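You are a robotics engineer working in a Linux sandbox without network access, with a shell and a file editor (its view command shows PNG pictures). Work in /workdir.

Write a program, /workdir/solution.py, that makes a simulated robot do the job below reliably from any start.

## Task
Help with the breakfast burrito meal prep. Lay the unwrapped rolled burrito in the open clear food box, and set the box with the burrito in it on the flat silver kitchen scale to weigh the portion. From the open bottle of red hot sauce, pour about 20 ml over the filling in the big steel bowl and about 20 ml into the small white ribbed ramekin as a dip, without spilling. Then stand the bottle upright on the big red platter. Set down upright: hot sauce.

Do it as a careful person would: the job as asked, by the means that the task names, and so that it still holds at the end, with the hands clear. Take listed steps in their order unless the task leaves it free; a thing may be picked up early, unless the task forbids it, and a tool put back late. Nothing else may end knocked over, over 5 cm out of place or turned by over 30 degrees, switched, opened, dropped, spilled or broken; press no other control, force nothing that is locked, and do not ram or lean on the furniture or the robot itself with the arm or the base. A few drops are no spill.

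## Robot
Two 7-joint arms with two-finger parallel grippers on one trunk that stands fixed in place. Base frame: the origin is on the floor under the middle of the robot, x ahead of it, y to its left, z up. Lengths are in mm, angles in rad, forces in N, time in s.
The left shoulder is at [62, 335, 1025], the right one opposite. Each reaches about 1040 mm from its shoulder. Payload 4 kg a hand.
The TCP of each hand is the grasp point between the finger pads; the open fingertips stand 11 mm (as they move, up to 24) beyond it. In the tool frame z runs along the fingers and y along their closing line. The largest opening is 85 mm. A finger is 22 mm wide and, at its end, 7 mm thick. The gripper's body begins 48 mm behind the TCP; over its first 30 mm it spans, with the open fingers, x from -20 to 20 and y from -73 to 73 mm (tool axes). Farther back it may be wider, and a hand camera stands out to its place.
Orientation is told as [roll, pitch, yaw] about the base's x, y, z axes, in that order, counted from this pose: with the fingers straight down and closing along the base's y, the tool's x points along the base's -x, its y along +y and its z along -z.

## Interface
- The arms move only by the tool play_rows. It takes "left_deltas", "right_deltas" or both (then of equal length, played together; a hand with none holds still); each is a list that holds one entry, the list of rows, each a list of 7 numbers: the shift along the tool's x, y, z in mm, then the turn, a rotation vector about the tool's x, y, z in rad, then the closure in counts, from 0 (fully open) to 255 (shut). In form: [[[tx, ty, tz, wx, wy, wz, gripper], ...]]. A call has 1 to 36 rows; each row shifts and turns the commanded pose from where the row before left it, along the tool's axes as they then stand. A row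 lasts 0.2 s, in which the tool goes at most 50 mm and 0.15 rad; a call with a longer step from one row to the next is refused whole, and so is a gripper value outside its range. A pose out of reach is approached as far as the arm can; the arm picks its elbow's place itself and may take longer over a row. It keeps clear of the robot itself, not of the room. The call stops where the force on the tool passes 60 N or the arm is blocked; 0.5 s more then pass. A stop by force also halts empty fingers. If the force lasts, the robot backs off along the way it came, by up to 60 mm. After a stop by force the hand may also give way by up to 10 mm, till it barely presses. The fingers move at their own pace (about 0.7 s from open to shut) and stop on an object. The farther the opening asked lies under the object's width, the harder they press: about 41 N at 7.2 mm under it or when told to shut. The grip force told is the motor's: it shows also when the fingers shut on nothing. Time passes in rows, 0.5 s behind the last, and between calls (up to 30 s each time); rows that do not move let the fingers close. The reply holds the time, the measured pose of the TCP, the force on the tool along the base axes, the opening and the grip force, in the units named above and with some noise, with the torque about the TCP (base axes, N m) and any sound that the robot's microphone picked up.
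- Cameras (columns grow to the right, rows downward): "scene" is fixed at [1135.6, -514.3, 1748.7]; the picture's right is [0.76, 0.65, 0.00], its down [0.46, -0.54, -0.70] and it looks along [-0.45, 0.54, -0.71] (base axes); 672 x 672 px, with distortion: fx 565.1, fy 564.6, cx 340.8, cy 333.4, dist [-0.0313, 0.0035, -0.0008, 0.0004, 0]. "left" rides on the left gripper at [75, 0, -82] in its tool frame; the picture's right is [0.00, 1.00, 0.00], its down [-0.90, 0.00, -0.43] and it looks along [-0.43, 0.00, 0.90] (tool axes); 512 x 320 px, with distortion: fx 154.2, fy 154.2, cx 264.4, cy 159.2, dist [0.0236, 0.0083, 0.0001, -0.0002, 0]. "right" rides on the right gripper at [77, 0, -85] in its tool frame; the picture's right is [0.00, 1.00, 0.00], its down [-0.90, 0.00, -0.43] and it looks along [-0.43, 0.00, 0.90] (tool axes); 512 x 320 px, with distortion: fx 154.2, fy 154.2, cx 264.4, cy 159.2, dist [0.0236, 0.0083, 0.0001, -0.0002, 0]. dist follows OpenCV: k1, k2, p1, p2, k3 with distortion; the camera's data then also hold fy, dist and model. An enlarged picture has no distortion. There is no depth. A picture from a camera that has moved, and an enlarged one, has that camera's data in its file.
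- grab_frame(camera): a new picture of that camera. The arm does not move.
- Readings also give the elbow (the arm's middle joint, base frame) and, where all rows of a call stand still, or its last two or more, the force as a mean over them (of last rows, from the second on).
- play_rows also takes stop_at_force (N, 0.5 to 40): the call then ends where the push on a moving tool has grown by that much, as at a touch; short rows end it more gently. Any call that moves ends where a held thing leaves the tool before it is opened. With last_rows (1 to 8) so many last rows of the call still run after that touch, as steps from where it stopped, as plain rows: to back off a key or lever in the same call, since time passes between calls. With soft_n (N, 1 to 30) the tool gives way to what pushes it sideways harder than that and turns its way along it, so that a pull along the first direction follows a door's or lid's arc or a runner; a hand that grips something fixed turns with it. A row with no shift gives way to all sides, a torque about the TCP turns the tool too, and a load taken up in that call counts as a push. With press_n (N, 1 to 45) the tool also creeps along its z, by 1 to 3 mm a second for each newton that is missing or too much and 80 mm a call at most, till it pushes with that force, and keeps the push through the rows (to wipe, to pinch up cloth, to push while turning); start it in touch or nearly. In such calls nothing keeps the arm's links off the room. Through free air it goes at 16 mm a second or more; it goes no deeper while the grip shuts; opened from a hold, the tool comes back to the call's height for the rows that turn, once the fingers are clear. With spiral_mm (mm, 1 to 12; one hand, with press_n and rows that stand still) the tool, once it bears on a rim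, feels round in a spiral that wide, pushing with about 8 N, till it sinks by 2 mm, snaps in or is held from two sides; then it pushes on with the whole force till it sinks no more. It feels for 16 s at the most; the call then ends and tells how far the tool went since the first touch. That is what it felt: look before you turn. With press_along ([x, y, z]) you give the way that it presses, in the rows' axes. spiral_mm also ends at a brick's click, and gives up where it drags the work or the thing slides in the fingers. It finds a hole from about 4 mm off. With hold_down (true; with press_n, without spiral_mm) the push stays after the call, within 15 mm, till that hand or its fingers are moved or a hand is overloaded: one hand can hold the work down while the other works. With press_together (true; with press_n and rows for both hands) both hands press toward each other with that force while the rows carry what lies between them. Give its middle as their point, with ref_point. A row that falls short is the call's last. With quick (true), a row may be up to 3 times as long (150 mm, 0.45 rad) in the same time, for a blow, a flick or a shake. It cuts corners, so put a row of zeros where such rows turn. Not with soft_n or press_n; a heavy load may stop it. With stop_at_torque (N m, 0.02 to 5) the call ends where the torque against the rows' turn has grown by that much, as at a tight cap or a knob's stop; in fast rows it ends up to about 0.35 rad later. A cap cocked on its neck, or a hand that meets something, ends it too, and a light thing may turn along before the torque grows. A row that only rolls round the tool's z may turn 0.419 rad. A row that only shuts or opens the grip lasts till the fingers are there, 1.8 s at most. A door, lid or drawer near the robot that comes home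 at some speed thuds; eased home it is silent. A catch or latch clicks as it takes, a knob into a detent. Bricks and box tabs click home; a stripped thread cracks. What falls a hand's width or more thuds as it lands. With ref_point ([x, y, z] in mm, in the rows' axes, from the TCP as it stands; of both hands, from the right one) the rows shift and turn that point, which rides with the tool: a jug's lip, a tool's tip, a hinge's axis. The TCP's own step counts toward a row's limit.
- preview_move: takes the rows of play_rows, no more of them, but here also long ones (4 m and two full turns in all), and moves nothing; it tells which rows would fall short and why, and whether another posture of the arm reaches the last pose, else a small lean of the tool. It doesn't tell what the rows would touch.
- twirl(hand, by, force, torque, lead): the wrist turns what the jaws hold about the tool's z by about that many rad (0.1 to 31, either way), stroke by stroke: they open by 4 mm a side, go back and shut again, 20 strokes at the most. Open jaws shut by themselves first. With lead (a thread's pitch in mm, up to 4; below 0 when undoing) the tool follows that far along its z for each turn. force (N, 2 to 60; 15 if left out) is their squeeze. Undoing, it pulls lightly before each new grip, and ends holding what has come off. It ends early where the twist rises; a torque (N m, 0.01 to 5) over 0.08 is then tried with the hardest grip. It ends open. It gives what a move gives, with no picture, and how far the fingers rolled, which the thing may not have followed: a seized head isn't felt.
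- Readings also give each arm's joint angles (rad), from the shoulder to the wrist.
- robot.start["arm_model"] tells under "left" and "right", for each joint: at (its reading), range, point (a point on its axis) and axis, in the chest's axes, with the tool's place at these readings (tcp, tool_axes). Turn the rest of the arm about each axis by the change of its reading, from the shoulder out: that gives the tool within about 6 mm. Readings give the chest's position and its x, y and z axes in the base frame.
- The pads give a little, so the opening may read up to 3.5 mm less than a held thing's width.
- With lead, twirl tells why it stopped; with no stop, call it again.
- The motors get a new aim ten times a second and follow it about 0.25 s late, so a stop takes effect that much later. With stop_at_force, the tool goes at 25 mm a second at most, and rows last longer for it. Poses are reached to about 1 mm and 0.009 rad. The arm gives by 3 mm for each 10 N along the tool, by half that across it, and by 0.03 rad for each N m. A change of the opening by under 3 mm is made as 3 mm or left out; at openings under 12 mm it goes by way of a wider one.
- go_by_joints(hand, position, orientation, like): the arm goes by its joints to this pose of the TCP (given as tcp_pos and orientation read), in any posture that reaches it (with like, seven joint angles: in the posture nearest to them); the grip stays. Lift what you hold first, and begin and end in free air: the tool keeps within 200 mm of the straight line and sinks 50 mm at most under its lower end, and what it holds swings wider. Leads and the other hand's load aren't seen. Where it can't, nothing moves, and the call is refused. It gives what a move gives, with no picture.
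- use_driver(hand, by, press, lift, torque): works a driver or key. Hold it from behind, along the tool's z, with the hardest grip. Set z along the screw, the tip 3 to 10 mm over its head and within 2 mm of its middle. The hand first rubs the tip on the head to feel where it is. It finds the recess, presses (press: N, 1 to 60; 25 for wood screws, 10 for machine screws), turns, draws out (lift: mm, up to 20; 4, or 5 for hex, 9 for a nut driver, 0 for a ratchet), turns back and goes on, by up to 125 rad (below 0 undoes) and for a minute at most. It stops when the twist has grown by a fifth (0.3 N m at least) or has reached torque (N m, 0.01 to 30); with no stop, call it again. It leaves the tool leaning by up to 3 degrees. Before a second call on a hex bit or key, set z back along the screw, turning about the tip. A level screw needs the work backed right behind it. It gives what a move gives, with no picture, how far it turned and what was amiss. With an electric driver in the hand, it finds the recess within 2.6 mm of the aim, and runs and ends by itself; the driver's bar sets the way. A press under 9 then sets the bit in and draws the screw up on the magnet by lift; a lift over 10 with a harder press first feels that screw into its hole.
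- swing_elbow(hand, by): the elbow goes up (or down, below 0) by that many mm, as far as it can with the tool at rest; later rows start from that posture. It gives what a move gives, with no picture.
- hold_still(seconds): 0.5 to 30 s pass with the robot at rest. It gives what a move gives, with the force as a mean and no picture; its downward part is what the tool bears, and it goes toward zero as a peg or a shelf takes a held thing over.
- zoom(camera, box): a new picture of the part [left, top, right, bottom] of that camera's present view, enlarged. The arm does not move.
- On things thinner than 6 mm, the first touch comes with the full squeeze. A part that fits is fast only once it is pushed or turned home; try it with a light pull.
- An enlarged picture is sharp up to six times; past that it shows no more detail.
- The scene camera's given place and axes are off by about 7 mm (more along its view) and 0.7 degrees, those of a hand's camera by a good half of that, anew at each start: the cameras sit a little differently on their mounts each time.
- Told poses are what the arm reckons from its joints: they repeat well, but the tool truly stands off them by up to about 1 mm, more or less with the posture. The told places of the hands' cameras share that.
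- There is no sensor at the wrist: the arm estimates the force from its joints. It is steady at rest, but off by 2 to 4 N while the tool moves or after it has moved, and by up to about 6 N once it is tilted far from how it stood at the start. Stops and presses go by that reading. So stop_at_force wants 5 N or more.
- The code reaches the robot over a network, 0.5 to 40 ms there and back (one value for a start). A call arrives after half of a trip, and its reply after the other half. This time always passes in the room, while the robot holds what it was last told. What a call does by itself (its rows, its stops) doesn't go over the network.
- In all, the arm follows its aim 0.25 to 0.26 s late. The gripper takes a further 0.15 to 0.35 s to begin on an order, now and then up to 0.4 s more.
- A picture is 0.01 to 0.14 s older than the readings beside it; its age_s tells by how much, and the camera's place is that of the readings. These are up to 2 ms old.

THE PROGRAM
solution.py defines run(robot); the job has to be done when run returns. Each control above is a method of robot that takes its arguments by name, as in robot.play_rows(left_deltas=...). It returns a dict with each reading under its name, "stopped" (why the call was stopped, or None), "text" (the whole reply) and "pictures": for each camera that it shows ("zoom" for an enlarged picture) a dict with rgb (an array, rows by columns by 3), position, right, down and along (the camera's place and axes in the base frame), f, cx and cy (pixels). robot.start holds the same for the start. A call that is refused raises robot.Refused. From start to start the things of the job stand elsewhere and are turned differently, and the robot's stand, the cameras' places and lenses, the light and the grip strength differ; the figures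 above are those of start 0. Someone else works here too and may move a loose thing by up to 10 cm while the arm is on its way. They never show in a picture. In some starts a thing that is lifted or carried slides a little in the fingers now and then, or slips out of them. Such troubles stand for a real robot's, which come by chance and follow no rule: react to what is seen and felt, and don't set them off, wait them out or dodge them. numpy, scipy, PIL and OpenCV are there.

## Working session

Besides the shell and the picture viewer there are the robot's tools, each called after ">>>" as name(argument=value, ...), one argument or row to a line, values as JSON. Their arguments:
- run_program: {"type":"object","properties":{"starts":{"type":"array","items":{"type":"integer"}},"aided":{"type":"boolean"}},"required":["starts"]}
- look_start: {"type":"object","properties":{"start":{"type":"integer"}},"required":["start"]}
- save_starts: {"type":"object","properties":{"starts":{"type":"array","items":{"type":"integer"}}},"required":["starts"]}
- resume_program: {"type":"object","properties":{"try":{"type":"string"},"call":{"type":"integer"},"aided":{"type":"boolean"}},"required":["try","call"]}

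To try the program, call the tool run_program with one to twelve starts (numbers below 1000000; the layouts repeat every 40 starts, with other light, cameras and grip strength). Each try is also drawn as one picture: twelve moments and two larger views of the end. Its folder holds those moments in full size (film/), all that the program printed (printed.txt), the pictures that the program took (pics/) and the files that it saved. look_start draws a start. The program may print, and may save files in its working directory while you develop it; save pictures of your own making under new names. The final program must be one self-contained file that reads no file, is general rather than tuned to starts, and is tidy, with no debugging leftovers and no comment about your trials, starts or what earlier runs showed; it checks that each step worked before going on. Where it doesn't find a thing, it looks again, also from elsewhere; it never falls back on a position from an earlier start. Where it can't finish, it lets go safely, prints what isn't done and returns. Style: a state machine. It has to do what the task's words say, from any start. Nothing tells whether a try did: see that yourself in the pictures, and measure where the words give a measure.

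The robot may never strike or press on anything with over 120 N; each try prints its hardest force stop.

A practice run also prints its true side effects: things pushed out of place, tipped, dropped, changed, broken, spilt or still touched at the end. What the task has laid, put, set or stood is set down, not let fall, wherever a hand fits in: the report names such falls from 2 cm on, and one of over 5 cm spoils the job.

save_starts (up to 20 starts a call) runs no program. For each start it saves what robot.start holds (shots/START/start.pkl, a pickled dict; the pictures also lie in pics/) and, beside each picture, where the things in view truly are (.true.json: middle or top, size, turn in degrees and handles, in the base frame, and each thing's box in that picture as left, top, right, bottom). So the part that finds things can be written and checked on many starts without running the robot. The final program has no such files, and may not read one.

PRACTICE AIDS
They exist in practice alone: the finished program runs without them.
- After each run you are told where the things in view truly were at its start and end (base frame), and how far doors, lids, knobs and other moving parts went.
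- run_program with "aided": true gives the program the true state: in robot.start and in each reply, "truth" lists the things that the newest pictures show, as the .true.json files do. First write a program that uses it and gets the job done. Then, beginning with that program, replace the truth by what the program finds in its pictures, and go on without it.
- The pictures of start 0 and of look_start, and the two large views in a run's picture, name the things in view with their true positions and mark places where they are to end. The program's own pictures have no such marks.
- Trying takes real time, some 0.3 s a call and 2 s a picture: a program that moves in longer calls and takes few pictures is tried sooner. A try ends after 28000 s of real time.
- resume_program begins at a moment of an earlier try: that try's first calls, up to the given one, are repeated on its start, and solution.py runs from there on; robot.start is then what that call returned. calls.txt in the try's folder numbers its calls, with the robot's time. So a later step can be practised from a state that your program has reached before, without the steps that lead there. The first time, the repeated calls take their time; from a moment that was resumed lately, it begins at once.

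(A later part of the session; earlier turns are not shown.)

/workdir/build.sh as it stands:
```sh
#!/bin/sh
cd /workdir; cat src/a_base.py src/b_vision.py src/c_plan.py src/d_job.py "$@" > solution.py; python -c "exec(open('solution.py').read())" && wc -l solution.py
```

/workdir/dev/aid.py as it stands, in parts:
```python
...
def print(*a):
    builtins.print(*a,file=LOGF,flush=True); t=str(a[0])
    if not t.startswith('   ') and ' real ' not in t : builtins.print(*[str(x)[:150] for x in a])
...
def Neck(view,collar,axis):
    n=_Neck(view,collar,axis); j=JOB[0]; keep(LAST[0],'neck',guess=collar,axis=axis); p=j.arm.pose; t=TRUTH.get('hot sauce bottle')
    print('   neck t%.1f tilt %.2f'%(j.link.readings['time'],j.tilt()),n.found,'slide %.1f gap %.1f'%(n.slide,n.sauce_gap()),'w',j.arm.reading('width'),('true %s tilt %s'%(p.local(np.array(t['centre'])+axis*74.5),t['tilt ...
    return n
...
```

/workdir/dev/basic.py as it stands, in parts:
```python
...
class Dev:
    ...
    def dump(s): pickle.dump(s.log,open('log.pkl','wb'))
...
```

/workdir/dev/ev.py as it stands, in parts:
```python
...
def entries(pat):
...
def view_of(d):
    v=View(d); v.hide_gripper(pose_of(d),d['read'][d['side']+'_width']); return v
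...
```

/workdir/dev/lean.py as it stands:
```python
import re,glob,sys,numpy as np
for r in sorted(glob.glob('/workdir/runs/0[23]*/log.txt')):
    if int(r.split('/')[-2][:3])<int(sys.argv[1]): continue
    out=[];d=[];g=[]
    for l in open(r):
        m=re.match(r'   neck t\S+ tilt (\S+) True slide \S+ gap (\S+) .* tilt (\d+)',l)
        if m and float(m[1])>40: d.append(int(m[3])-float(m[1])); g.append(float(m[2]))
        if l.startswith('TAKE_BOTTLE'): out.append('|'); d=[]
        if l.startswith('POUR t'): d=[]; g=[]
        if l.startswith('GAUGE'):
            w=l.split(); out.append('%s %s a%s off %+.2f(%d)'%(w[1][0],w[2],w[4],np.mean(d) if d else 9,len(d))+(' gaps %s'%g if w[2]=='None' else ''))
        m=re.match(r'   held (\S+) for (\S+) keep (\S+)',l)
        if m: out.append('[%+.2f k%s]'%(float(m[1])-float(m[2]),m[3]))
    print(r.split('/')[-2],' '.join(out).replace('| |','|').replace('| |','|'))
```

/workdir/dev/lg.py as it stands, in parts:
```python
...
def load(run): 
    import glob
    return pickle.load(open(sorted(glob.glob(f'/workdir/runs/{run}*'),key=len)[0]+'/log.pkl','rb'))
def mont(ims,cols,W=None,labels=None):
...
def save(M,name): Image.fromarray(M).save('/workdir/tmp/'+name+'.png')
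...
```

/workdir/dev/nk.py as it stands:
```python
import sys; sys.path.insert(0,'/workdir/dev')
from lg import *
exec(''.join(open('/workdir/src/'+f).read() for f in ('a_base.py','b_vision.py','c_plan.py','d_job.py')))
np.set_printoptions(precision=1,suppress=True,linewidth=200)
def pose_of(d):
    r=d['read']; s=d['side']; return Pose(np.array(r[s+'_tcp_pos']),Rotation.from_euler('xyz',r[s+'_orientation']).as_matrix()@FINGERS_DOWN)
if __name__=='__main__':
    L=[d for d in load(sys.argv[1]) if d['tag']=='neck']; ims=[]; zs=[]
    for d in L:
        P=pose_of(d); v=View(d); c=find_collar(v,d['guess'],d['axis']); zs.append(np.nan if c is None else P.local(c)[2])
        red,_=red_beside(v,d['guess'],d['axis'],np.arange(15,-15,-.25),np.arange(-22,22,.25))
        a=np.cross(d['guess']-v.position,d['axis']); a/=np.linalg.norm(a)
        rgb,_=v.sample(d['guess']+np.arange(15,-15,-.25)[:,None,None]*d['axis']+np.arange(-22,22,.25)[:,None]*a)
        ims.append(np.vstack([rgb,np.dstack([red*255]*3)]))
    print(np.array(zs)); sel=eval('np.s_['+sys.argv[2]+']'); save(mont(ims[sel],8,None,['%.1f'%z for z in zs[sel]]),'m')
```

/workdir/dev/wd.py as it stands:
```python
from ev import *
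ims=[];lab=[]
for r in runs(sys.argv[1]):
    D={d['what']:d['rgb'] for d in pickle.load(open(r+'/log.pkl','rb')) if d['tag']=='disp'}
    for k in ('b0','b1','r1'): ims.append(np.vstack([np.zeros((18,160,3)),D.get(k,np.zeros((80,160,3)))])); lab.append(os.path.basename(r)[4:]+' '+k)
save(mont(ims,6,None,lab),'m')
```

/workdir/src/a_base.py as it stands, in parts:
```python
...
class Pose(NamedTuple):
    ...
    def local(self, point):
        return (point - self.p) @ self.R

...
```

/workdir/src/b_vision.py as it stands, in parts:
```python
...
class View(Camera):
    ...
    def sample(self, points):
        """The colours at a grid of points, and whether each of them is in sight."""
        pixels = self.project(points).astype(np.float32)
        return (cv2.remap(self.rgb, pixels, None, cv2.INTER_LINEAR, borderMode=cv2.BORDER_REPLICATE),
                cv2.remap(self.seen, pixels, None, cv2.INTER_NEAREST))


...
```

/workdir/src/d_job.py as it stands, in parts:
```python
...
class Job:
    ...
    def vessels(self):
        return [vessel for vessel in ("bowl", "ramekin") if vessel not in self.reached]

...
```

```bash
cd /workdir; cat > dev/fs.py <<'E'


# ===== development harness: the slide check is sometimes told to fail, to exercise what follows it =====
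_sits=Job.sits_as_at; FAKED=set(); RNG=[None]
def sits_as_at(self,seat):
    if RNG[0] is None: RNG[0]=np.random.default_rng(int(abs(self.link.robot.start['left_tcp_pos'][0])*10))
    ok=_sits(self,seat); v=self.vessels()[0]; key=(v,v in self.to_keep); fake=ok and key not in FAKED and RNG[0].random()<(0.4 if key[1] else 0.2)
    FAKED.add(key); print('SEAT',v,'after' if key[1] else 'before','%+.1f'%(self.seat-seat),'faked' if fake else ok)
    return ok and not fake
Job.sits_as_at=sits_as_at
E
./build.sh dev/aid.py dev/w.py dev/fs.py
```

```text
1760 solution.py
```

>>> run_program(
  starts=[27,16,38,39,0,25,4,14,22,9],
  aided=true,
)

```text
start 27: the program ran to its end; ended at 577 s after 331 calls; force stops 0; side effects: ramekin was pushed out of place; picture: runs/036_start27/film.png
truly, at the start (base frame, mm): rolled burrito middle [716.0, 172.0, 932.0]; food box top [794.0, 571.0, 914.0], turned 111.0 degrees; food box middle [794.0, 571.0, 940.0], turned 111.0 degrees; kitchen scale pan top [598.0, 410.0, 928.0], turned -90.0 degrees; hot sauce bottle middle [498.0, -142.0, 1001.0], turned 3.0 degrees; steel mixing bowl middle [954.0, -57.0, 963.0], turned 180.0 degrees; ramekin middle [932.0, 281.0, 933.0], turned 108.0 degrees; red platter top [614.0, 81.0, 914.0], turned 180.0 degrees; kitchen scale tare button middle [494.0, 355.0, 929.0], slid to -0.0 (shut 0.0, open 2.0); lid middle [550.0, -180.0, 919.0], turned 180.0 degrees; kitchen scale middle [580.0, 410.0, 919.0], turned -90.0 degrees; red platter middle [614.0, 101.0, 922.0], turned 180.0 degrees
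truly, at the end (base frame, mm): rolled burrito middle [716.0, 172.0, 932.0]; food box top [794.0, 571.0, 914.0], turned 111.0 degrees; food box middle [794.0, 571.0, 940.0], turned 111.0 degrees; kitchen scale pan top [598.0, 410.0, 928.0], turned -90.0 degrees; hot sauce bottle middle [606.0, 106.0, 1005.0], turned 34.0 degrees; steel mixing bowl middle [954.0, -57.0, 963.0], turned 180.0 degrees; ramekin middle [599.0, 411.0, 951.0], turned 103.0 degrees; red platter top [614.0, 81.0, 914.0], turned 180.0 degrees; kitchen scale tare button middle [494.0, 355.0, 929.0], slid to -0.0 (shut 0.0, open 2.0); kitchen scale middle [580.0, 410.0, 919.0], turned -90.0 degrees; red platter middle [614.0, 101.0, 922.0], turned 180.0 degrees
truly, parts that move: kitchen scale tare button slides from 0 (shut) to 2 (open) mm: -0 at the start, -0 to -0 on the way, -0 at the end
GAUGE bowl 65.5 aside -75 left az -10 z 1080
SEAT bowl before +0.0 True
SEAT bowl after -0.2 faked
POUR: the bottle has slid over the bowl, so the portion may be short
SEAT bowl after +0.0 True
Poured about 22 ml into the bowl.
GAUGE ramekin None aside -75 left az -8 z 1010
GAUGE ramekin 44.6 aside 75 left az -13 z 1010
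SEAT ramekin before +0.2 True
SEAT ramekin after +0.0 faked
POUR: the bottle has slid over the ramekin, so the portion may be short
SEAT ramekin after +0.2 True
Poured about 19 ml into the ramekin.
reached {'stood', 'weighed', 'ramekin', 'bowl', 'boxed'}

start 16: the program ran to its end; ended at 585 s after 328 calls; force stops 0; side effects: ramekin was pushed out of place; picture: runs/036_start16/film.png
truly, at the start (base frame, mm): rolled burrito middle [766.0, 72.0, 932.0]; food box top [953.0, 327.0, 914.0], turned 133.0 degrees; food box middle [953.0, 327.0, 940.0], turned 133.0 degrees; kitchen scale pan top [648.0, 310.0, 928.0], turned -90.0 degrees; hot sauce bottle middle [730.0, -259.0, 1001.0], turned 37.0 degrees; steel mixing bowl middle [1004.0, -157.0, 963.0], turned 180.0 degrees; ramekin middle [927.0, 138.0, 933.0], turned 25.0 degrees; red platter top [664.0, -19.0, 914.0], turned 180.0 degrees; kitchen scale tare button middle [544.0, 255.0, 929.0], slid to -0.0 (shut 0.0, open 2.0); lid middle [600.0, -280.0, 919.0], turned 180.0 degrees
truly, at the end (base frame, mm): rolled burrito middle [766.0, 72.0, 932.0]; food box top [953.0, 327.0, 914.0], turned 133.0 degrees; food box middle [953.0, 327.0, 940.0], turned 133.0 degrees; kitchen scale pan top [648.0, 310.0, 928.0], turned -90.0 degrees; hot sauce bottle middle [658.0, 6.0, 1005.0], turned 46.0 degrees; steel mixing bowl middle [1004.0, -157.0, 963.0], turned 180.0 degrees; ramekin middle [652.0, 312.0, 951.0], turned 20.0 degrees; red platter top [664.0, -19.0, 914.0], turned 180.0 degrees; kitchen scale tare button middle [544.0, 255.0, 929.0], slid to -0.0 (shut 0.0, open 2.0); kitchen scale middle [630.0, 310.0, 919.0], turned -90.0 degrees; red platter middle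 [664.0, 1.0, 922.0], turned 180.0 degrees
truly, parts that move: kitchen scale tare button slides from 0 (shut) to 2 (open) mm: -0 at the start, -0 to -0 on the way, -0 at the end; island right drawer slides from 0 (shut) to 360 (open) mm: 0 at the start, 0 to 0 on the way, 0 at the end
GAUGE bowl 67.7 aside -75 left az -31 z 1080
SEAT bowl before +0.2 True
SEAT bowl after -0.2 faked
POUR: the bottle has slid over the bowl, so the portion may be short
POUR: the bottle has slid in the fingers
SEAT bowl after -0.2 True
Poured about 21 ml into the bowl.
POUR: the bottle has slid in the fingers
GAUGE ramekin 45.1 aside 62 left az -8 z 1010
SEAT ramekin before +0.2 True
SEAT ramekin after +0.2 True
Poured about 20 ml into the ramekin.
reached {'bowl', 'weighed', 'stood', 'boxed', 'ramekin'}

start 38: the program ran to its end; ended at 623 s after 363 calls; force stops 0; side effects: none; picture: runs/036_start38/film.png
truly, at the start (base frame, mm): rolled burrito middle [716.0, 22.0, 932.0]; food box top [821.0, 258.0, 914.0], turned 160.0 degrees; food box middle [821.0, 258.0, 940.0], turned 160.0 degrees; kitchen scale pan top [598.0, 260.0, 928.0], turned -90.0 degrees; hot sauce bottle middle [621.0, -297.0, 1001.0], turned 54.0 degrees; steel mixing bowl middle [954.0, -207.0, 963.0], turned 180.0 degrees; ramekin middle [1006.0, 149.0, 933.0], turned -95.0 degrees; red platter top [614.0, -69.0, 914.0], turned 180.0 degrees; kitchen scale tare button middle [494.0, 205.0, 929.0], slid to -0.0 (shut 0.0, open 2.0); kitchen scale middle [580.0, 260.0, 919.0], turned -90.0 degrees; red platter middle [614.0, -49.0, 922.0], turned 180.0 degrees; lid middle [550.0, -330.0, 919.0], turned 180.0 degrees
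truly, at the end (base frame, mm): rolled burrito middle [716.0, 22.0, 932.0]; food box top [818.0, 258.0, 914.0], turned 160.0 degrees; food box middle [818.0, 258.0, 940.0], turned 160.0 degrees; kitchen scale pan top [598.0, 260.0, 928.0], turned -90.0 degrees; hot sauce bottle middle [613.0, -61.0, 1005.0], turned 70.0 degrees; steel mixing bowl middle [954.0, -207.0, 963.0], turned 180.0 degrees; ramekin middle [1006.0, 149.0, 933.0], turned -95.0 degrees; red platter top [614.0, -69.0, 914.0], turned 180.0 degrees; lid middle [1150.0, 350.0, 923.0], turned 180.0 degrees; flour tortilla middle [1085.0, -35.0, 936.0], its own corners [[1161.0, -8.0, 945.0], [1056.0, 45.0, 942.0], [1006.0, -63.0, 932.0], [1114.0, -115.0, 935.0]], 100% lying open; flour tortilla middle [1086.0, -39.0, 941.0], its own corners [[1138.0, 29.0, 948.0], [1027.0, 20.0, 940.0], [1019.0, -90.0, 937.0], [1151.0, -90.0, 947.0]], 100% lying open; flour tortilla middle [1077.0, -37.0, 930.0], its own corners [[1016.0, -93.0, 927.0], [1134.0, -99.0, 932.0], [1138.0, 19.0, 936.0], [1018.0, 27.0, 930.0]], 100% lying open; flour tortilla middle [1080.0, -40.0, 937.0], its own corners [[1115.0, -117.0, 938.0], [1155.0, -6.0, 945.0], [1046.0, 36.0, 942.0], [1002.0, -75.0, 935.0]], 100% lying open; flour tortilla middle [1080.0, -35.0, 922.0], its own corners [[1159.0, -11.0, 931.0], [1054.0, 46.0, 930.0], [999.0, -49.0, 921.0], [1094.0, -118.0, 922.0]], 100% lying open; flour tortilla middle [1084.0, -39.0, 928.0], its own corners [[1126.0, -114.0, 929.0], [1162.0, -8.0, 937.0], [1044.0, 35.0, 931.0], [1013.0, -78.0, 925.0]], 100% lying open; flour tortilla middle [1083.0, -43.0, 932.0], its own corners [[1034.0, -109.0, 930.0], [1150.0, -94.0, 939.0], [1134.0, 24.0, 939.0], [1014.0, 8.0, 931.0]], 100%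 lying open
truly, parts that move: kitchen scale tare button slides from 0 (shut) to 2 (open) mm: -0 at the start, -0 to -0 on the way, -0 at the end
GAUGE bowl 73.9 aside -75 left az -35 z 1080
SEAT bowl before +0.2 True
SEAT bowl after +0.5 faked
POUR: the bottle has slid over the bowl, so the portion may be short
SEAT bowl after -0.2 True
Poured about 19 ml into the bowl.
GAUGE ramekin None aside 75 left az -21 z 1010
GAUGE ramekin None aside -75 left az -1 z 1050
POUR: the left arm fell short of its aim
GAUGE ramekin 52.9 aside 75 left az -21 z 1010
SEAT ramekin before +0.2 True
SEAT ramekin after -0.2 faked
POUR: the bottle has slid over the ramekin, so the portion may be short
SEAT ramekin after -0.2 True
Poured about 20 ml into the ramekin.
reached {'bowl', 'stood', 'weighed', 'boxed', 'ramekin'}
harness the left arm fell short of its aim
harness end the left arm fell short of its aim

start 39: the program ran to its end; ended at 531 s after 321 calls; force stops 0; side effects: none; picture: runs/036_start39/film.png
truly, at the start (base frame, mm): rolled burrito middle [593.0, -420.0, 932.0]; food box top [912.0, -225.0, 914.0], turned 146.0 degrees; food box middle [912.0, -225.0, 940.0], turned 146.0 degrees; kitchen scale pan top [677.0, -168.0, 928.0], turned -135.0 degrees; hot sauce bottle middle [305.0, -622.0, 1001.0], turned 132.0 degrees; steel mixing bowl middle [599.0, -750.0, 963.0], turned 135.0 degrees; ramekin middle [912.0, -489.0, 933.0], turned 94.0 degrees; red platter top [456.0, -412.0, 914.0], turned 135.0 degrees; red platter middle [470.0, -398.0, 922.0], turned 135.0 degrees; lid middle [226.0, -552.0, 919.0], turned 135.0 degrees; kitchen scale tare button middle [565.0, -134.0, 929.0], slid to -0.0 (shut 0.0, open 2.0); serving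 spoon middle [560.0, -735.0, 1002.0], turned -21.0 degrees; kitchen scale middle [665.0, -156.0, 919.0], turned -135.0 degrees
truly, at the end (base frame, mm): rolled burrito middle [593.0, -420.0, 932.0]; food box top [912.0, -225.0, 914.0], turned 146.0 degrees; food box middle [912.0, -225.0, 940.0], turned 146.0 degrees; kitchen scale pan top [677.0, -168.0, 928.0], turned -135.0 degrees; hot sauce bottle middle [466.0, -396.0, 1005.0], turned 104.0 degrees; steel mixing bowl middle [599.0, -750.0, 963.0], turned 135.0 degrees; ramekin middle [912.0, -489.0, 933.0], turned 94.0 degrees; red platter top [456.0, -412.0, 914.0], turned 135.0 degrees; wrapped burrito middle [175.0, -756.0, 953.0]; kitchen scale middle [665.0, -156.0, 919.0], turned -135.0 degrees; wrapped burrito middle [201.0, -747.0, 924.0]; serving spoon middle [556.0, -734.0, 1000.0], turned -21.0 degrees; lid middle [226.0, -552.0, 919.0], turned 135.0 degrees; wrapped burrito middle [149.0, -764.0, 926.0]; freezer bag middle [118.0, -761.0, 927.0]; kitchen scale tare button middle [565.0, -134.0, 929.0], slid to -0.0 (shut 0.0, open 2.0)
truly, parts that move: kitchen scale tare button slides from 0 (shut) to 2 (open) mm: -0 at the start, -0 to -0 on the way, -0 at the end; island right drawer slides from 0 (shut) to 360 (open) mm: 0 at the start, 0 to 0 on the way, 0 at the end; carton flap turns from 48 (shut) to -35 (open) degrees: 0 at the start, 0 to 0 on the way, 0 at the end
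TAKE_BOTTLE: the bottle has slid in the fingers
GAUGE bowl 70.4 aside 75 right az -39 z 1080
SEAT bowl before -0.2 True
SEAT bowl after +0.5 True
Poured about 20 ml into the bowl.
GAUGE ramekin 50.0 aside -75 right az -16 z 1010
SEAT ramekin before -0.2 faked
GAUGE ramekin 50.1 aside -75 right az -16 z 1010
SEAT ramekin before -0.5 True
SEAT ramekin after +0.8 faked
POUR: the bottle has slid over the ramekin, so the portion may be short
SEAT ramekin after +0.0 True
Poured about 19 ml into the ramekin.
reached {'boxed', 'ramekin', 'bowl', 'weighed', 'stood'}
harness the left arm fell short of its aim
harness end the left arm fell short of its aim

start 0: the program ran to its end; ended at 427 s after 251 calls; force stops 0; side effects: ramekin was pushed out of place; picture: runs/036_start0/film.png
truly, at the start (base frame, mm): rolled burrito middle [716.0, 72.0, 932.0]; food box top [925.0, 377.0, 914.0], turned -73.0 degrees; food box middle [925.0, 377.0, 940.0], turned -73.0 degrees; kitchen scale pan top [598.0, 310.0, 928.0], turned -90.0 degrees; hot sauce bottle middle [721.0, -271.0, 1001.0], turned -163.0 degrees; steel mixing bowl middle [954.0, -157.0, 963.0], turned 180.0 degrees; ramekin middle [878.0, 170.0, 933.0], turned -174.0 degrees; red platter top [614.0, -19.0, 914.0], turned 180.0 degrees; kitchen scale tare button middle [494.0, 255.0, 929.0], slid to -0.0 (shut 0.0, open 2.0); lid middle [550.0, -280.0, 919.0], turned 180.0 degrees; red platter middle [614.0, 1.0, 922.0], turned 180.0 degrees; kitchen scale middle [580.0, 310.0, 919.0], turned -90.0 degrees
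truly, at the end (base frame, mm): rolled burrito middle [716.0, 72.0, 932.0]; food box top [925.0, 377.0, 914.0], turned -73.0 degrees; food box middle [925.0, 377.0, 940.0], turned -73.0 degrees; kitchen scale pan top [598.0, 310.0, 928.0], turned -90.0 degrees; hot sauce bottle middle [602.0, -2.0, 1005.0], turned -163.0 degrees; steel mixing bowl middle [954.0, -157.0, 963.0], turned 180.0 degrees; ramekin middle [604.0, 318.0, 951.0], turned -168.0 degrees; red platter top [614.0, -19.0, 914.0], turned 180.0 degrees; kitchen scale tare button middle [494.0, 255.0, 929.0], slid to -0.0 (shut 0.0, open 2.0); kitchen scale middle [580.0, 310.0, 919.0], turned -90.0 degrees; red platter middle [614.0, 1.0, 922.0], turned 180.0 degrees
truly, parts that move: kitchen scale tare button slides from 0 (shut) to 2 (open) mm: -0 at the start, -0 to -0 on the way, -0 at the end; carton flap turns from 48 (shut) to -35 (open) degrees: 0 at the start, 0 to 0 on the way, 0 at the end
GAUGE bowl 71.3 aside 75 right az 12 z 1080
SEAT bowl before +0.0 True
SEAT bowl after +0.2 True
Poured about 21 ml into the bowl.
GAUGE ramekin None aside -75 right az 42 z 1010
GAUGE ramekin 45.7 aside 75 right az 37 z 1080
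SEAT ramekin before +0.0 True
SEAT ramekin after +0.0 True
Poured about 19 ml into the ramekin.
reached {'boxed', 'stood', 'weighed', 'bowl', 'ramekin'}

start 25: the program ran to its end; ended at 640 s after 396 calls; force stops 0; side effects: ramekin was pushed out of place; picture: runs/036_start25/film.png
truly, at the start (base frame, mm): rolled burrito middle [716.0, 122.0, 932.0]; food box top [841.0, 350.0, 914.0], turned 170.0 degrees; food box middle [841.0, 350.0, 940.0], turned 170.0 degrees; kitchen scale pan top [598.0, 360.0, 928.0], turned -90.0 degrees; hot sauce bottle middle [718.0, -264.0, 1001.0], turned -117.0 degrees; steel mixing bowl middle [954.0, -107.0, 963.0], turned 180.0 degrees; ramekin middle [889.0, 122.0, 933.0], turned 79.0 degrees; red platter top [614.0, 31.0, 914.0], turned 180.0 degrees; kitchen scale tare button middle [494.0, 305.0, 929.0], slid to -0.0 (shut 0.0, open 2.0); lid middle [550.0, -230.0, 919.0], turned 180.0 degrees; red platter middle [614.0, 51.0, 922.0], turned 180.0 degrees; kitchen scale middle [580.0, 360.0, 919.0], turned -90.0 degrees
truly, at the end (base frame, mm): rolled burrito middle [716.0, 122.0, 932.0]; food box top [841.0, 350.0, 914.0], turned 170.0 degrees; food box middle [841.0, 350.0, 940.0], turned 170.0 degrees; kitchen scale pan top [598.0, 360.0, 928.0], turned -90.0 degrees; hot sauce bottle middle [609.0, 52.0, 1005.0], turned -92.0 degrees; steel mixing bowl middle [954.0, -107.0, 963.0], turned 180.0 degrees; ramekin middle [597.0, 361.0, 951.0], turned 72.0 degrees; red platter top [614.0, 31.0, 914.0], turned 180.0 degrees; kitchen scale tare button middle [494.0, 305.0, 929.0], slid to -0.0 (shut 0.0, open 2.0); kitchen scale middle [580.0, 360.0, 919.0], turned -90.0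 degrees; red platter middle [614.0, 51.0, 922.0], turned 180.0 degrees
truly, parts that move: kitchen scale tare button slides from 0 (shut) to 2 (open) mm: -0 at the start, -0 to -0 on the way, -0 at the end; island right drawer slides from 0 (shut) to 360 (open) mm: 0 at the start, 0 to 0 on the way, 0 at the end
harness the left arm stopped: stopped in row 5 (left hand): the held thing left the tool; the commanded pose is now the measured one
GAUGE bowl 81.0 aside -75 left az -17 z 1080
SEAT bowl before +0.0 faked
GAUGE bowl 80.3 aside -75 left az -17 z 1080
SEAT bowl before +0.2 True
SEAT bowl after +0.5 True
Poured about 19 ml into the bowl.
GAUGE ramekin 57.3 aside -75 left az -4 z 1010
SEAT ramekin before -0.2 True
SEAT ramekin after +0.2 faked
POUR: the bottle has slid over the ramekin, so the portion may be short
POUR: the bottle has slid in the fingers
SEAT ramekin after +0.5 True
Poured about 21 ml into the ramekin.
reached {'stood', 'boxed', 'bowl', 'ramekin', 'weighed'}
harness the bottle has slid in the fingers

start 4: the program ran to its end; ended at 689 s after 382 calls; force stops 0; side effects: ramekin was pushed out of place; picture: runs/036_start4/film.png
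truly, at the start (base frame, mm): rolled burrito middle [766.0, 72.0, 932.0]; food box top [870.0, 358.0, 914.0], turned 134.0 degrees; food box middle [870.0, 358.0, 940.0], turned 134.0 degrees; kitchen scale pan top [648.0, 310.0, 928.0], turned -90.0 degrees; hot sauce bottle middle [681.0, -251.0, 1001.0], turned -140.0 degrees; steel mixing bowl middle [1004.0, -157.0, 963.0], turned 180.0 degrees; ramekin middle [934.0, 77.0, 933.0], turned 108.0 degrees; red platter top [664.0, -19.0, 914.0], turned 180.0 degrees; kitchen scale tare button middle [544.0, 255.0, 929.0], slid to -0.0 (shut 0.0, open 2.0); lid middle [600.0, -280.0, 919.0], turned 180.0 degrees; red platter middle [664.0, 1.0, 922.0], turned 180.0 degrees; kitchen scale middle [630.0, 310.0, 919.0], turned -90.0 degrees
truly, at the end (base frame, mm): rolled burrito middle [766.0, 72.0, 932.0]; food box top [870.0, 358.0, 914.0], turned 134.0 degrees; food box middle [870.0, 358.0, 940.0], turned 134.0 degrees; kitchen scale pan top [648.0, 310.0, 928.0], turned -90.0 degrees; hot sauce bottle middle [663.0, 8.0, 1005.0], turned -134.0 degrees; steel mixing bowl middle [1004.0, -157.0, 963.0], turned 180.0 degrees; ramekin middle [653.0, 314.0, 951.0], turned 109.0 degrees; red platter top [664.0, -19.0, 914.0], turned 180.0 degrees; kitchen scale tare button middle [544.0, 255.0, 929.0], slid to -0.0 (shut 0.0, open 2.0); kitchen scale middle [630.0, 310.0, 919.0], turned -90.0 degrees; red platter middle [664.0, 1.0, 922.0], turned 180.0 degrees
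truly, parts that move: kitchen scale tare button slides from 0 (shut) to 2 (open) mm: -0 at the start, -0 to -0 on the way, -0 at the end
TAKE_BOTTLE: the bottle has slid in the fingers
TAKE_BOTTLE: the bottle has slid in the fingers
GAUGE bowl 66.5 aside -75 left az -31 z 1080
SEAT bowl before +0.2 True
SEAT bowl after -0.2 faked
POUR: the bottle has slid over the bowl, so the portion may be short
SEAT bowl after +0.0 True
Poured about 19 ml into the bowl.
GAUGE ramekin 46.6 aside -75 left az -21 z 1010
SEAT ramekin before -0.2 True
SEAT ramekin after +0.0 faked
POUR: the bottle has slid over the ramekin, so the portion may be short
SEAT ramekin after -0.2 True
Poured about 19 ml into the ramekin.
reached {'stood', 'boxed', 'ramekin', 'weighed', 'bowl'}
harness the bottle has slid in the fingers

start 14: the program ran to its end; ended at 541 s after 292 calls; force stops 0; side effects: ramekin was pushed out of place; picture: runs/036_start14/film.png
truly, at the start (base frame, mm): rolled burrito middle [561.0, 451.0, 932.0]; food box top [481.0, 821.0, 914.0], turned -67.0 degrees; food box middle [481.0, 821.0, 940.0], turned -67.0 degrees; kitchen scale pan top [310.0, 536.0, 928.0], turned -45.0 degrees; hot sauce bottle middle [766.0, 132.0, 1001.0], turned 23.0 degrees; steel mixing bowl middle [891.0, 458.0, 963.0], turned -135.0 degrees; ramekin middle [700.0, 762.0, 933.0], turned 122.0 degrees; red platter top [554.0, 315.0, 914.0], turned -135.0 degrees; kitchen scale tare button middle [275.0, 424.0, 929.0], slid to -0.0 (shut 0.0, open 2.0); kitchen scale middle [297.0, 523.0, 919.0], turned -45.0 degrees; red platter middle [539.0, 329.0, 922.0], turned -135.0 degrees; lid middle [693.0, 85.0, 919.0], turned -135.0 degrees
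truly, at the end (base frame, mm): rolled burrito middle [561.0, 451.0, 932.0]; food box top [481.0, 821.0, 914.0], turned -67.0 degrees; food box middle [481.0, 821.0, 940.0], turned -67.0 degrees; hot sauce bottle middle [535.0, 326.0, 1005.0], turned 99.0 degrees; steel mixing bowl middle [891.0, 458.0, 963.0], turned -135.0 degrees; ramekin middle [319.0, 546.0, 951.0], turned 130.0 degrees; red platter top [554.0, 315.0, 914.0], turned -135.0 degrees; kitchen scale tare button middle [275.0, 424.0, 929.0], slid to -0.0 (shut 0.0, open 2.0); kitchen scale middle [297.0, 523.0, 919.0], turned -45.0 degrees; red platter middle [539.0, 329.0, 922.0], turned -135.0 degrees
truly, parts that move: kitchen scale tare button slides from 0 (shut) to 2 (open) mm: -0 at the start, -0 to -0 on the way, -0 at the end
GAUGE bowl 77.1 aside -75 left az 8 z 1080
SEAT bowl before +0.0 True
SEAT bowl after +0.2 faked
POUR: the bottle has slid over the bowl, so the portion may be short
SEAT bowl after +0.5 True
Poured about 21 ml into the bowl.
GAUGE ramekin None aside -75 left az 44 z 1010
GAUGE ramekin 63.6 aside 75 left az 24 z 1010
SEAT ramekin before +0.0 True
SEAT ramekin after +0.2 True
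Poured about 20 ml into the ramekin.
reached {'boxed', 'bowl', 'weighed', 'ramekin', 'stood'}

start 22: the program ran to its end; ended at 807 s after 506 calls; force stops 0; side effects: ramekin was pushed out of place; picture: runs/036_start22/film.png
truly, at the start (base frame, mm): rolled burrito middle [716.0, 22.0, 932.0]; food box top [940.0, 364.0, 914.0], turned -107.0 degrees; food box middle [940.0, 364.0, 940.0], turned -107.0 degrees; kitchen scale pan top [598.0, 260.0, 928.0], turned -90.0 degrees; hot sauce bottle middle [608.0, -367.0, 1001.0], turned -16.0 degrees; steel mixing bowl middle [954.0, -207.0, 963.0], turned 180.0 degrees; ramekin middle [939.0, 139.0, 933.0], turned -151.0 degrees; red platter top [614.0, -69.0, 914.0], turned 180.0 degrees; kitchen scale tare button middle [494.0, 205.0, 929.0], slid to -0.0 (shut 0.0, open 2.0); kitchen scale middle [580.0, 260.0, 919.0], turned -90.0 degrees; red platter middle [614.0, -49.0, 922.0], turned 180.0 degrees; lid middle [550.0, -330.0, 919.0], turned 180.0 degrees
truly, at the end (base frame, mm): rolled burrito middle [716.0, 22.0, 932.0]; food box top [940.0, 364.0, 914.0], turned -107.0 degrees; food box middle [940.0, 364.0, 940.0], turned -107.0 degrees; kitchen scale pan top [598.0, 260.0, 928.0], turned -90.0 degrees; hot sauce bottle middle [614.0, -50.0, 1005.0], turned 17.0 degrees; steel mixing bowl middle [954.0, -207.0, 963.0], turned 180.0 degrees; ramekin middle [599.0, 263.0, 951.0], turned -155.0 degrees; red platter top [614.0, -69.0, 914.0], turned 180.0 degrees; kitchen scale tare button middle [494.0, 205.0, 929.0], slid to -0.0 (shut 0.0, open 2.0); kitchen scale middle [580.0, 260.0, 919.0], turned -90.0 degrees; red platter middle [614.0, -49.0, 922.0],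 turned 180.0 degrees
truly, parts that move: kitchen scale tare button slides from 0 (shut) to 2 (open) mm: -0 at the start, -0 to -0 on the way, -0 at the end; island right drawer slides from 0 (shut) to 360 (open) mm: 0 at the start, 0 to 0 on the way, 0 at the end
GAUGE bowl 68.5 aside -75 left az -35 z 1080
SEAT bowl before +0.8 faked
POUR: the bottle has slid in the fingers
GAUGE bowl 92.4 aside -75 left az -35 z 1080
SEAT bowl before +0.0 True
SEAT bowl after -0.5 faked
POUR: the bottle has slid over the bowl, so the portion may be short
SEAT bowl after +0.0 True
Poured about 21 ml into the bowl.
GAUGE ramekin None aside 75 left az -7 z 1010
GAUGE ramekin None aside -75 left az -17 z 1030
POUR: the bottle has slid in the fingers
GAUGE ramekin None aside -75 left az 13 z 1010
SEAT ramekin before +3.2 False
GAUGE ramekin None aside -75 left az 13 z 1010
SEAT ramekin before +0.0 True
SEAT ramekin after +0.0 True
POUR: no sauce is seen to have run into the ramekin
TAKE_BOTTLE: the bottle has slid in the fingers
SEAT ramekin after +0.0 True
Poured about 22 ml into the ramekin.
reached {'ramekin', 'weighed', 'bowl', 'stood', 'boxed'}

start 9: the program ran to its end; ended at 392 s after 223 calls; force stops 0; side effects: ramekin was pushed out of place; picture: runs/036_start9/film.png
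truly, at the start (base frame, mm): rolled burrito middle [716.0, 172.0, 932.0]; food box top [802.0, 600.0, 914.0], turned -143.0 degrees; food box middle [802.0, 600.0, 940.0], turned -143.0 degrees; kitchen scale pan top [598.0, 410.0, 928.0], turned -90.0 degrees; hot sauce bottle middle [640.0, -174.0, 1001.0], turned -84.0 degrees; steel mixing bowl middle [954.0, -57.0, 963.0], turned 180.0 degrees; ramekin middle [885.0, 287.0, 933.0], turned -44.0 degrees; red platter top [614.0, 81.0, 914.0], turned 180.0 degrees; kitchen scale tare button middle [494.0, 355.0, 929.0], slid to -0.0 (shut 0.0, open 2.0); lid middle [550.0, -180.0, 919.0], turned 180.0 degrees; kitchen scale middle [580.0, 410.0, 919.0], turned -90.0 degrees; red platter middle [614.0, 101.0, 922.0], turned 180.0 degrees
truly, at the end (base frame, mm): rolled burrito middle [716.0, 172.0, 932.0]; food box top [802.0, 600.0, 914.0], turned -143.0 degrees; food box middle [802.0, 600.0, 940.0], turned -143.0 degrees; kitchen scale pan top [598.0, 410.0, 928.0], turned -90.0 degrees; hot sauce bottle middle [613.0, 106.0, 1005.0], turned -45.0 degrees; steel mixing bowl middle [954.0, -57.0, 963.0], turned 180.0 degrees; ramekin middle [603.0, 414.0, 951.0], turned -45.0 degrees; red platter top [614.0, 81.0, 914.0], turned 180.0 degrees; kitchen scale tare button middle [494.0, 355.0, 929.0], slid to -0.0 (shut 0.0, open 2.0); kitchen scale middle [580.0, 410.0, 919.0], turned -90.0 degrees; red platter middle [614.0, 101.0, 922.0], turned 180.0 degrees
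truly, parts that move: kitchen scale tare button slides from 0 (shut) to 2 (open) mm: -0 at the start, -0 to -0 on the way, -0 at the end; island right drawer slides from 0 (shut) to 360 (open) mm: 0 at the start, 0 to 0 on the way, 0 at the end
GAUGE bowl 64.7 aside -75 left az -11 z 1080
SEAT bowl before +0.2 True
SEAT bowl after -0.2 True
Poured about 20 ml into the bowl.
GAUGE ramekin 45.2 aside -75 left az -8 z 1010
SEAT ramekin before +0.2 True
SEAT ramekin after +0.0 True
Poured about 19 ml into the ramekin.
reached {'ramekin', 'bowl', 'boxed', 'stood', 'weighed'}
```

```bash
cd /workdir/dev; python wd.py 036; python lean.py 36 | cut -c1-420; grep -n "neck\|GAUGE\|SEAT\|POUR\|RECOVER\|TAKE\|held" ../runs/036_start22/log.txt | cut -c1-150 | sed -n 1,62p
```

```text
036_start0 | b 71.3 a75 off +1.34(13) [+0.07 k51.3] r None a-75 off +0.49(7) gaps [58.8, 44.8, 44.2, 42.0, 37.8, 33.0, 24.8] r 45.7 a75 off +0.94(7) [-0.12 k27.2] |
036_start14 | b 77.1 a-75 off -0.19(13) [+0.18 k57.1] | [+0.10 k57.1] r None a-75 off +1.87(2) gaps [25.2, 10.0] r 63.6 a75 off +1.52(7) [-0.04 k42.1] |
036_start16 | b 67.7 a-75 off +0.29(12) [-0.20 k47.7] | [+0.15 k47.7] | r 45.1 a62 off -0.11(9) [-0.05 k25.6] |
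036_start22 | b 68.5 a-75 off -0.03(12) | b 92.4 a-75 off +3.00(15) [-0.09 k72.4] | [+0.16 k72.4] r None a75 off +0.11(9) gaps [57.0, 41.8, 41.8, 41.5, 38.8, 35.2, 33.2, 31.0, 20.2] r None a-75 off -0.78(11) gaps [38.5, 36.0, 37.5, 36.5, 37.5, 38.2, 38.2, 37.2, 35.5, 33.5, 32.0] | r None a-75 off +0.10(8) gaps [55.0, 46.5, 44.0, 42.0, 39.0, 36.2, 33.5, 31.8] r None a-75 off -0.85(9) gaps [49.0, 41.0, 41.2, 40.5, 37.8
036_start25 | b 81.0 a-75 off +0.01(15) b 80.3 a-75 off -0.04(18) [-0.17 k60.3] r 57.3 a-75 off -0.65(12) [-0.09 k38.8] | [+0.23 k38.8] |
036_start27 | b 65.5 a-75 off -0.02(14) [-0.19 k45.5] | [+0.24 k45.5] r None a-75 off -0.14(2) gaps [54.8, 23.0] r 44.6 a75 off +0.28(10) [-0.06 k24.3] | [-0.17 k24.3] |
036_start38 | b 73.9 a-75 off +0.16(13) [+0.01 k53.9] | [-0.10 k53.9] r None a75 off -0.75(2) gaps [54.0, 59.8] r None a-75 off +0.08(11) gaps [24.8, 35.5, 35.8, 35.8, 35.5, 36.2, 36.2, 35.8, 36.0, 36.2, 35.2] | r 52.9 a75 off -0.28(8) [-0.07 k33.5] | [+0.07 k33.5] |
036_start39 | b 70.4 a75 off -0.08(14) [+0.05 k50.4] r 50.0 a-75 off +0.20(8) r 50.1 a-75 off +0.12(8) [-0.04 k30.0] | [-0.08 k30.0] |
036_start4 | | b 66.5 a-75 off +0.26(12) [+0.18 k46.5] | [-0.16 k46.5] r 46.6 a-75 off +0.43(7) [+0.03 k26.9] | [-0.13 k26.9] |
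036_start9 | b 64.7 a-75 off +0.22(12) [+0.01 k44.7] r 45.2 a-75 off +0.10(8) [-0.27 k25.0] |
14:TAKE_BOTTLE t66.1 real 450 left [0.5, 0.77, -1.03, 0.98, 0.94, 1.01, -0.46]
19:   neck t88.8 tilt 0.28 True slide -0.2 gap 55.8 w 45.2 true [ 82.4   0.4 -25.2] tilt 0
20:   neck t95.2 tilt 0.19 True slide -1.2 gap 56.0 w 44.4 true [ 81.6  -0.  -26.5] tilt 0
23:TAKE_BOTTLE t116.0 real 561 left [0.16, -0.29, 0.03, 2.06, 0.0, 0.64, 0.0]
30:   neck t155.9 tilt 0.13 True slide -0.2 gap 10.0 w 44.8 true [ 82.4  -0.5 -24.4] tilt 0
31:POUR t155.9 real 648 left [-0.38, 0.48, -0.03, 2.26, -2.0, 1.1, 2.77]
32:   neck t164.8 tilt 45.09 True slide -0.5 gap 51.2 w 44.8 true [ 81.6   0.1 -24.2] tilt 45
34:   neck t168.2 tilt 72.00 True slide -0.8 gap 52.8 w 44.8 true [ 81.9  -0.1 -24.1] tilt 72
35:   neck t169.3 tilt 76.07 True slide -0.8 gap 46.0 w 44.8 true [ 82.3  -0.5 -24. ] tilt 76
36:   neck t170.5 tilt 79.37 True slide -0.8 gap 43.8 w 44.8 true [ 81.6   0.5 -24.6] tilt 79
37:   neck t171.6 tilt 81.76 True slide -0.8 gap 42.2 w 44.8 true [ 82.   -0.1 -23.7] tilt 82
38:   neck t172.8 tilt 83.72 True slide -0.8 gap 39.5 w 44.8 true [ 82.   -0.3 -24.3] tilt 84
39:   neck t173.5 tilt 84.99 True slide -0.8 gap 36.8 w 44.8 true [ 82.5   0.3 -24.6] tilt 85
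40:   neck t174.3 tilt 86.35 True slide -0.5 gap 32.2 w 44.8 true [ 82.5  -0.4 -24.4] tilt 86
41:   neck t175.0 tilt 86.75 True slide -0.8 gap 31.0 w 44.8 true [ 81.9  -0.3 -24.8] tilt 87
42:   neck t175.8 tilt 87.25 True slide -1.0 gap 26.2 w 44.8 true [ 81.8   0.  -24.6] tilt 87
43:   neck t176.5 tilt 87.77 True slide -1.0 gap 22.0 w 44.8 true [ 82.    0.3 -23.8] tilt 88
44:   neck t177.2 tilt 88.22 True slide -0.8 gap 17.5 w 44.8 true [ 81.2  -0.4 -24.3] tilt 88
45:GAUGE bowl 68.5 aside -75 left az -35 z 1080
46:   neck t180.4 tilt 45.18 True slide -0.5 gap 10.0 w 44.8 true [ 81.9   0.6 -24.2] tilt 45
48:   neck t184.0 tilt 87.78 True slide -1.5 gap 14.8 w 44.4 true [ 81.6   0.1 -24. ] tilt 88
49:SEAT bowl before +0.8 faked
50:POUR t189.5 real 819 left [0.35, 1.0, 0.11, 0.69, -1.19, 0.36, 1.16]
51:   neck t192.7 tilt 45.02 True slide -20.8 gap 59.8 w 44.0 true [ 69.4  -0.1 -23.9] tilt 44
52:POUR: the bottle has slid in the fingers
53:RECOVER t192.7 real 828 left [0.61, 1.03, 0.61, 0.65, -0.73, 0.37, 1.06]
54:TAKE_BOTTLE t207.9 real 858 left [-1.45, 1.13, -1.59, 2.3, -0.3, -0.15, 1.49]
62:   neck t251.6 tilt 0.15 True slide -0.8 gap 10.0 w 44.0 true [ 81.5  -0.  -23.3] tilt 0
63:POUR t251.6 real 979 left [-0.37, 0.49, -0.04, 2.24, -2.0, 1.09, 2.76]
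64:   neck t259.6 tilt 45.01 True slide 0.0 gap 51.8 w 44.0 true [ 79.3  -0.2 -15.3] tilt 49
66:   neck t262.9 tilt 71.66 True slide 0.0 gap 45.5 w 44.0 true [ 78.8  -0.5 -14.8] tilt 75
67:   neck t264.0 tilt 75.05 True slide 0.0 gap 40.8 w 44.0 true [ 79.7  -0.3 -15.3] tilt 78
68:   neck t264.8 tilt 76.53 True slide 0.0 gap 39.2 w 44.0 true [ 78.9  -0.  -15.2] tilt 80
69:   neck t265.7 tilt 78.21 True slide 0.0 gap 37.0 w 44.0 true [ 79.   -0.5 -14.7] tilt 81
70:   neck t266.4 tilt 79.12 True slide 0.0 gap 37.2 w 44.0 true [ 79.   -0.2 -14.6] tilt 82
71:   neck t267.2 tilt 80.07 True slide 0.0 gap 36.2 w 44.0 true [ 78.7  -0.  -14.6] tilt 83
72:   neck t267.9 tilt 81.00 True slide 0.0 gap 34.8 w 44.0 true [ 78.6  -0.  -15.2] tilt 84
73:   neck t268.7 tilt 81.39 True slide 0.0 gap 33.5 w 44.0 true [ 78.7   0.4 -15. ] tilt 84
74:   neck t269.6 tilt 82.22 True slide 0.0 gap 31.8 w 44.0 true [ 79.3   0.2 -14.4] tilt 85
75:   neck t270.3 tilt 82.64 True slide 0.0 gap 31.0 w 44.0 true [ 79.4   0.  -14.6] tilt 86
76:   neck t271.1 tilt 83.03 True slide 0.0 gap 30.5 w 44.0 true [ 79.2   0.  -14.5] tilt 86
77:   neck t271.8 tilt 83.53 True slide 0.0 gap 28.0 w 44.0 true [ 79.2  -0.5 -14.8] tilt 86
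78:   neck t272.6 tilt 84.03 True slide 0.0 gap 26.2 w 44.0 true [ 79.3   0.  -14.8] tilt 87
79:   neck t273.3 tilt 84.54 True slide 0.0 gap 20.5 w 44.0 true [ 79.4   0.3 -14.8] tilt 87
80:GAUGE bowl 92.4 aside -75 left az -35 z 1080
81:   neck t276.4 tilt 45.23 True slide 0.2 gap 28.0 w 44.0 true [ 78.6  -0.  -14.9] tilt 49
83:   neck t279.6 tilt 84.52 True slide 0.0 gap 23.5 w 44.0 true [ 79.3  -0.4 -15. ] tilt 87
84:SEAT bowl before +0.0 True
86:   held 88.87 for 88.96 keep 72.4 [-57.9  47.7 170. ]
87:   neck t293.5 tilt 88.87 True slide 0.5 gap 10.0 w 44.0 true [ 79.3   0.6 -14.8] tilt 92
88:SEAT bowl after -0.5 faked
89:POUR: the bottle has slid over the bowl, so the portion may be short
90:RECOVER t299.2 real 1590 left [0.37, 0.99, 0.15, 0.72, -1.3, 0.36, 1.24]
92:TAKE_BOTTLE t313.7 real 1676 left [-0.47, 0.42, 0.11, 2.35, -1.8, 1.25, 2.76]
99:   neck t353.6 tilt 0.33 True slide -0.8 gap 10.0 w 44.0 true [ 81.7  -0.5 -25.3] tilt 0
100:POUR t353.6 real 1817 left [-0.38, 0.48, -0.04, 2.26, -1.99, 1.1, 2.77]
101:   neck t361.6 tilt 44.96 True slide -0.8 gap 51.2 w 44.0 true [ 82.1   0.2 -24.9] tilt 45
103:   neck t364.9 tilt 84.71 True slide -1.2 gap 45.8 w 44.0 true [ 81.9  -0.6 -24.9] tilt 84
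105:   held 89.12 for 88.96 keep 72.4 [-57.9  47.7 170. ]
106:   neck t379.3 tilt 89.12 True slide -1.2 gap 36.5 w 44.0 true [ 82.2   0.5 -25.9] tilt 89
107:SEAT bowl after +0.0 True
108:   neck t386.2 tilt 84.63 True slide -1.5 gap 45.0 w 44.0 true [ 81.6   0.3 -25.5] tilt 84
```

View /workdir/tmp/m.png

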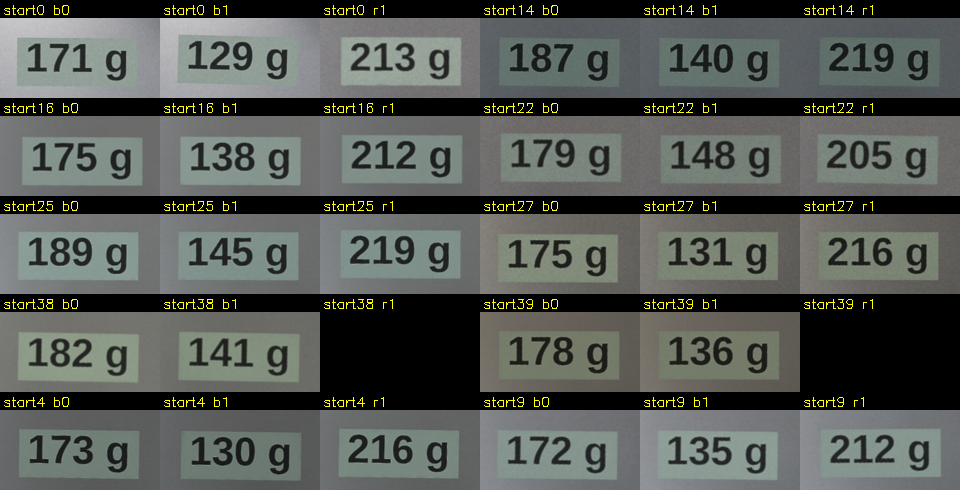

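```bash
cd /workdir/dev; cat > cw.py <<'E'
from ev import *
# cache: collar patches for all neck pictures
out=[]
H=np.arange(12,-12,-.25); A=np.arange(-24,24.01,.25)
for d in entries(sys.argv[1]):
    if d['tag']!='neck': continue
    P=pose_of(d); v=view_of(d); n=Neck(v,d['guess'],d['axis']); t=d['truth'].get('hot sauce bottle')
    if not t: continue
    rgb,seen=v.sample(n.collar+H[:,None,None]*n.axis+A[:,None]*P.R[:,1])
    out.append(dict(run=d['run'],t=d['read']['time'],tilt=np.degrees(np.arccos(d['axis'][2])),ttilt=t['tilt'],rgb=rgb.astype(np.uint8),seen=seen.astype(np.uint8),found=n.found,slide=n.slide,
      c=P.local(np.array(t['centre'])+d['axis']*74.5),collar=P.local(n.collar),cam=P.local(v.position),R=P.R,axis=d['axis'],w=d['read'][d['side']+'_width']))
pickle.dump(out,open('/workdir/tmp/cw.pkl','wb')); print(len(out))
E
time python cw.py 023,025,027,028,033,034,036
python - <<'E'
import sys; sys.path.insert(0,'/workdir/dev')
from ev import *
D=pickle.load(open('/workdir/tmp/cw.pkl','rb'))
sel=[]
for run,ts in [('036_start22',(155.9,164.8,177.2,251.6,259.6,273.3)),('034_start27',None),('036_start14',None),('036_start0',None),('036_start38',None),('027_start2025',None),('034_start16',None),('033_start11',None)]:
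    E=[d for d in D if d['run']==run]
    sel+=[min(E,key=lambda d:abs(d['t']-t)) for t in ts] if ts else [E[int(k)] for k in np.linspace(2,len(E)-2,6)]
save(mont([d['rgb'] for d in sel],6,None,['%s t%.0f %.0f/%d z%.0f'%(d['run'][1:3]+d['run'][9:],d['t'],d['tilt'],d['ttilt'],d['c'][2]) for d in sel]),'m')
E
```

```text
2135
real	0m13.790s
user	0m10.640s
sys	0m2.096s
```

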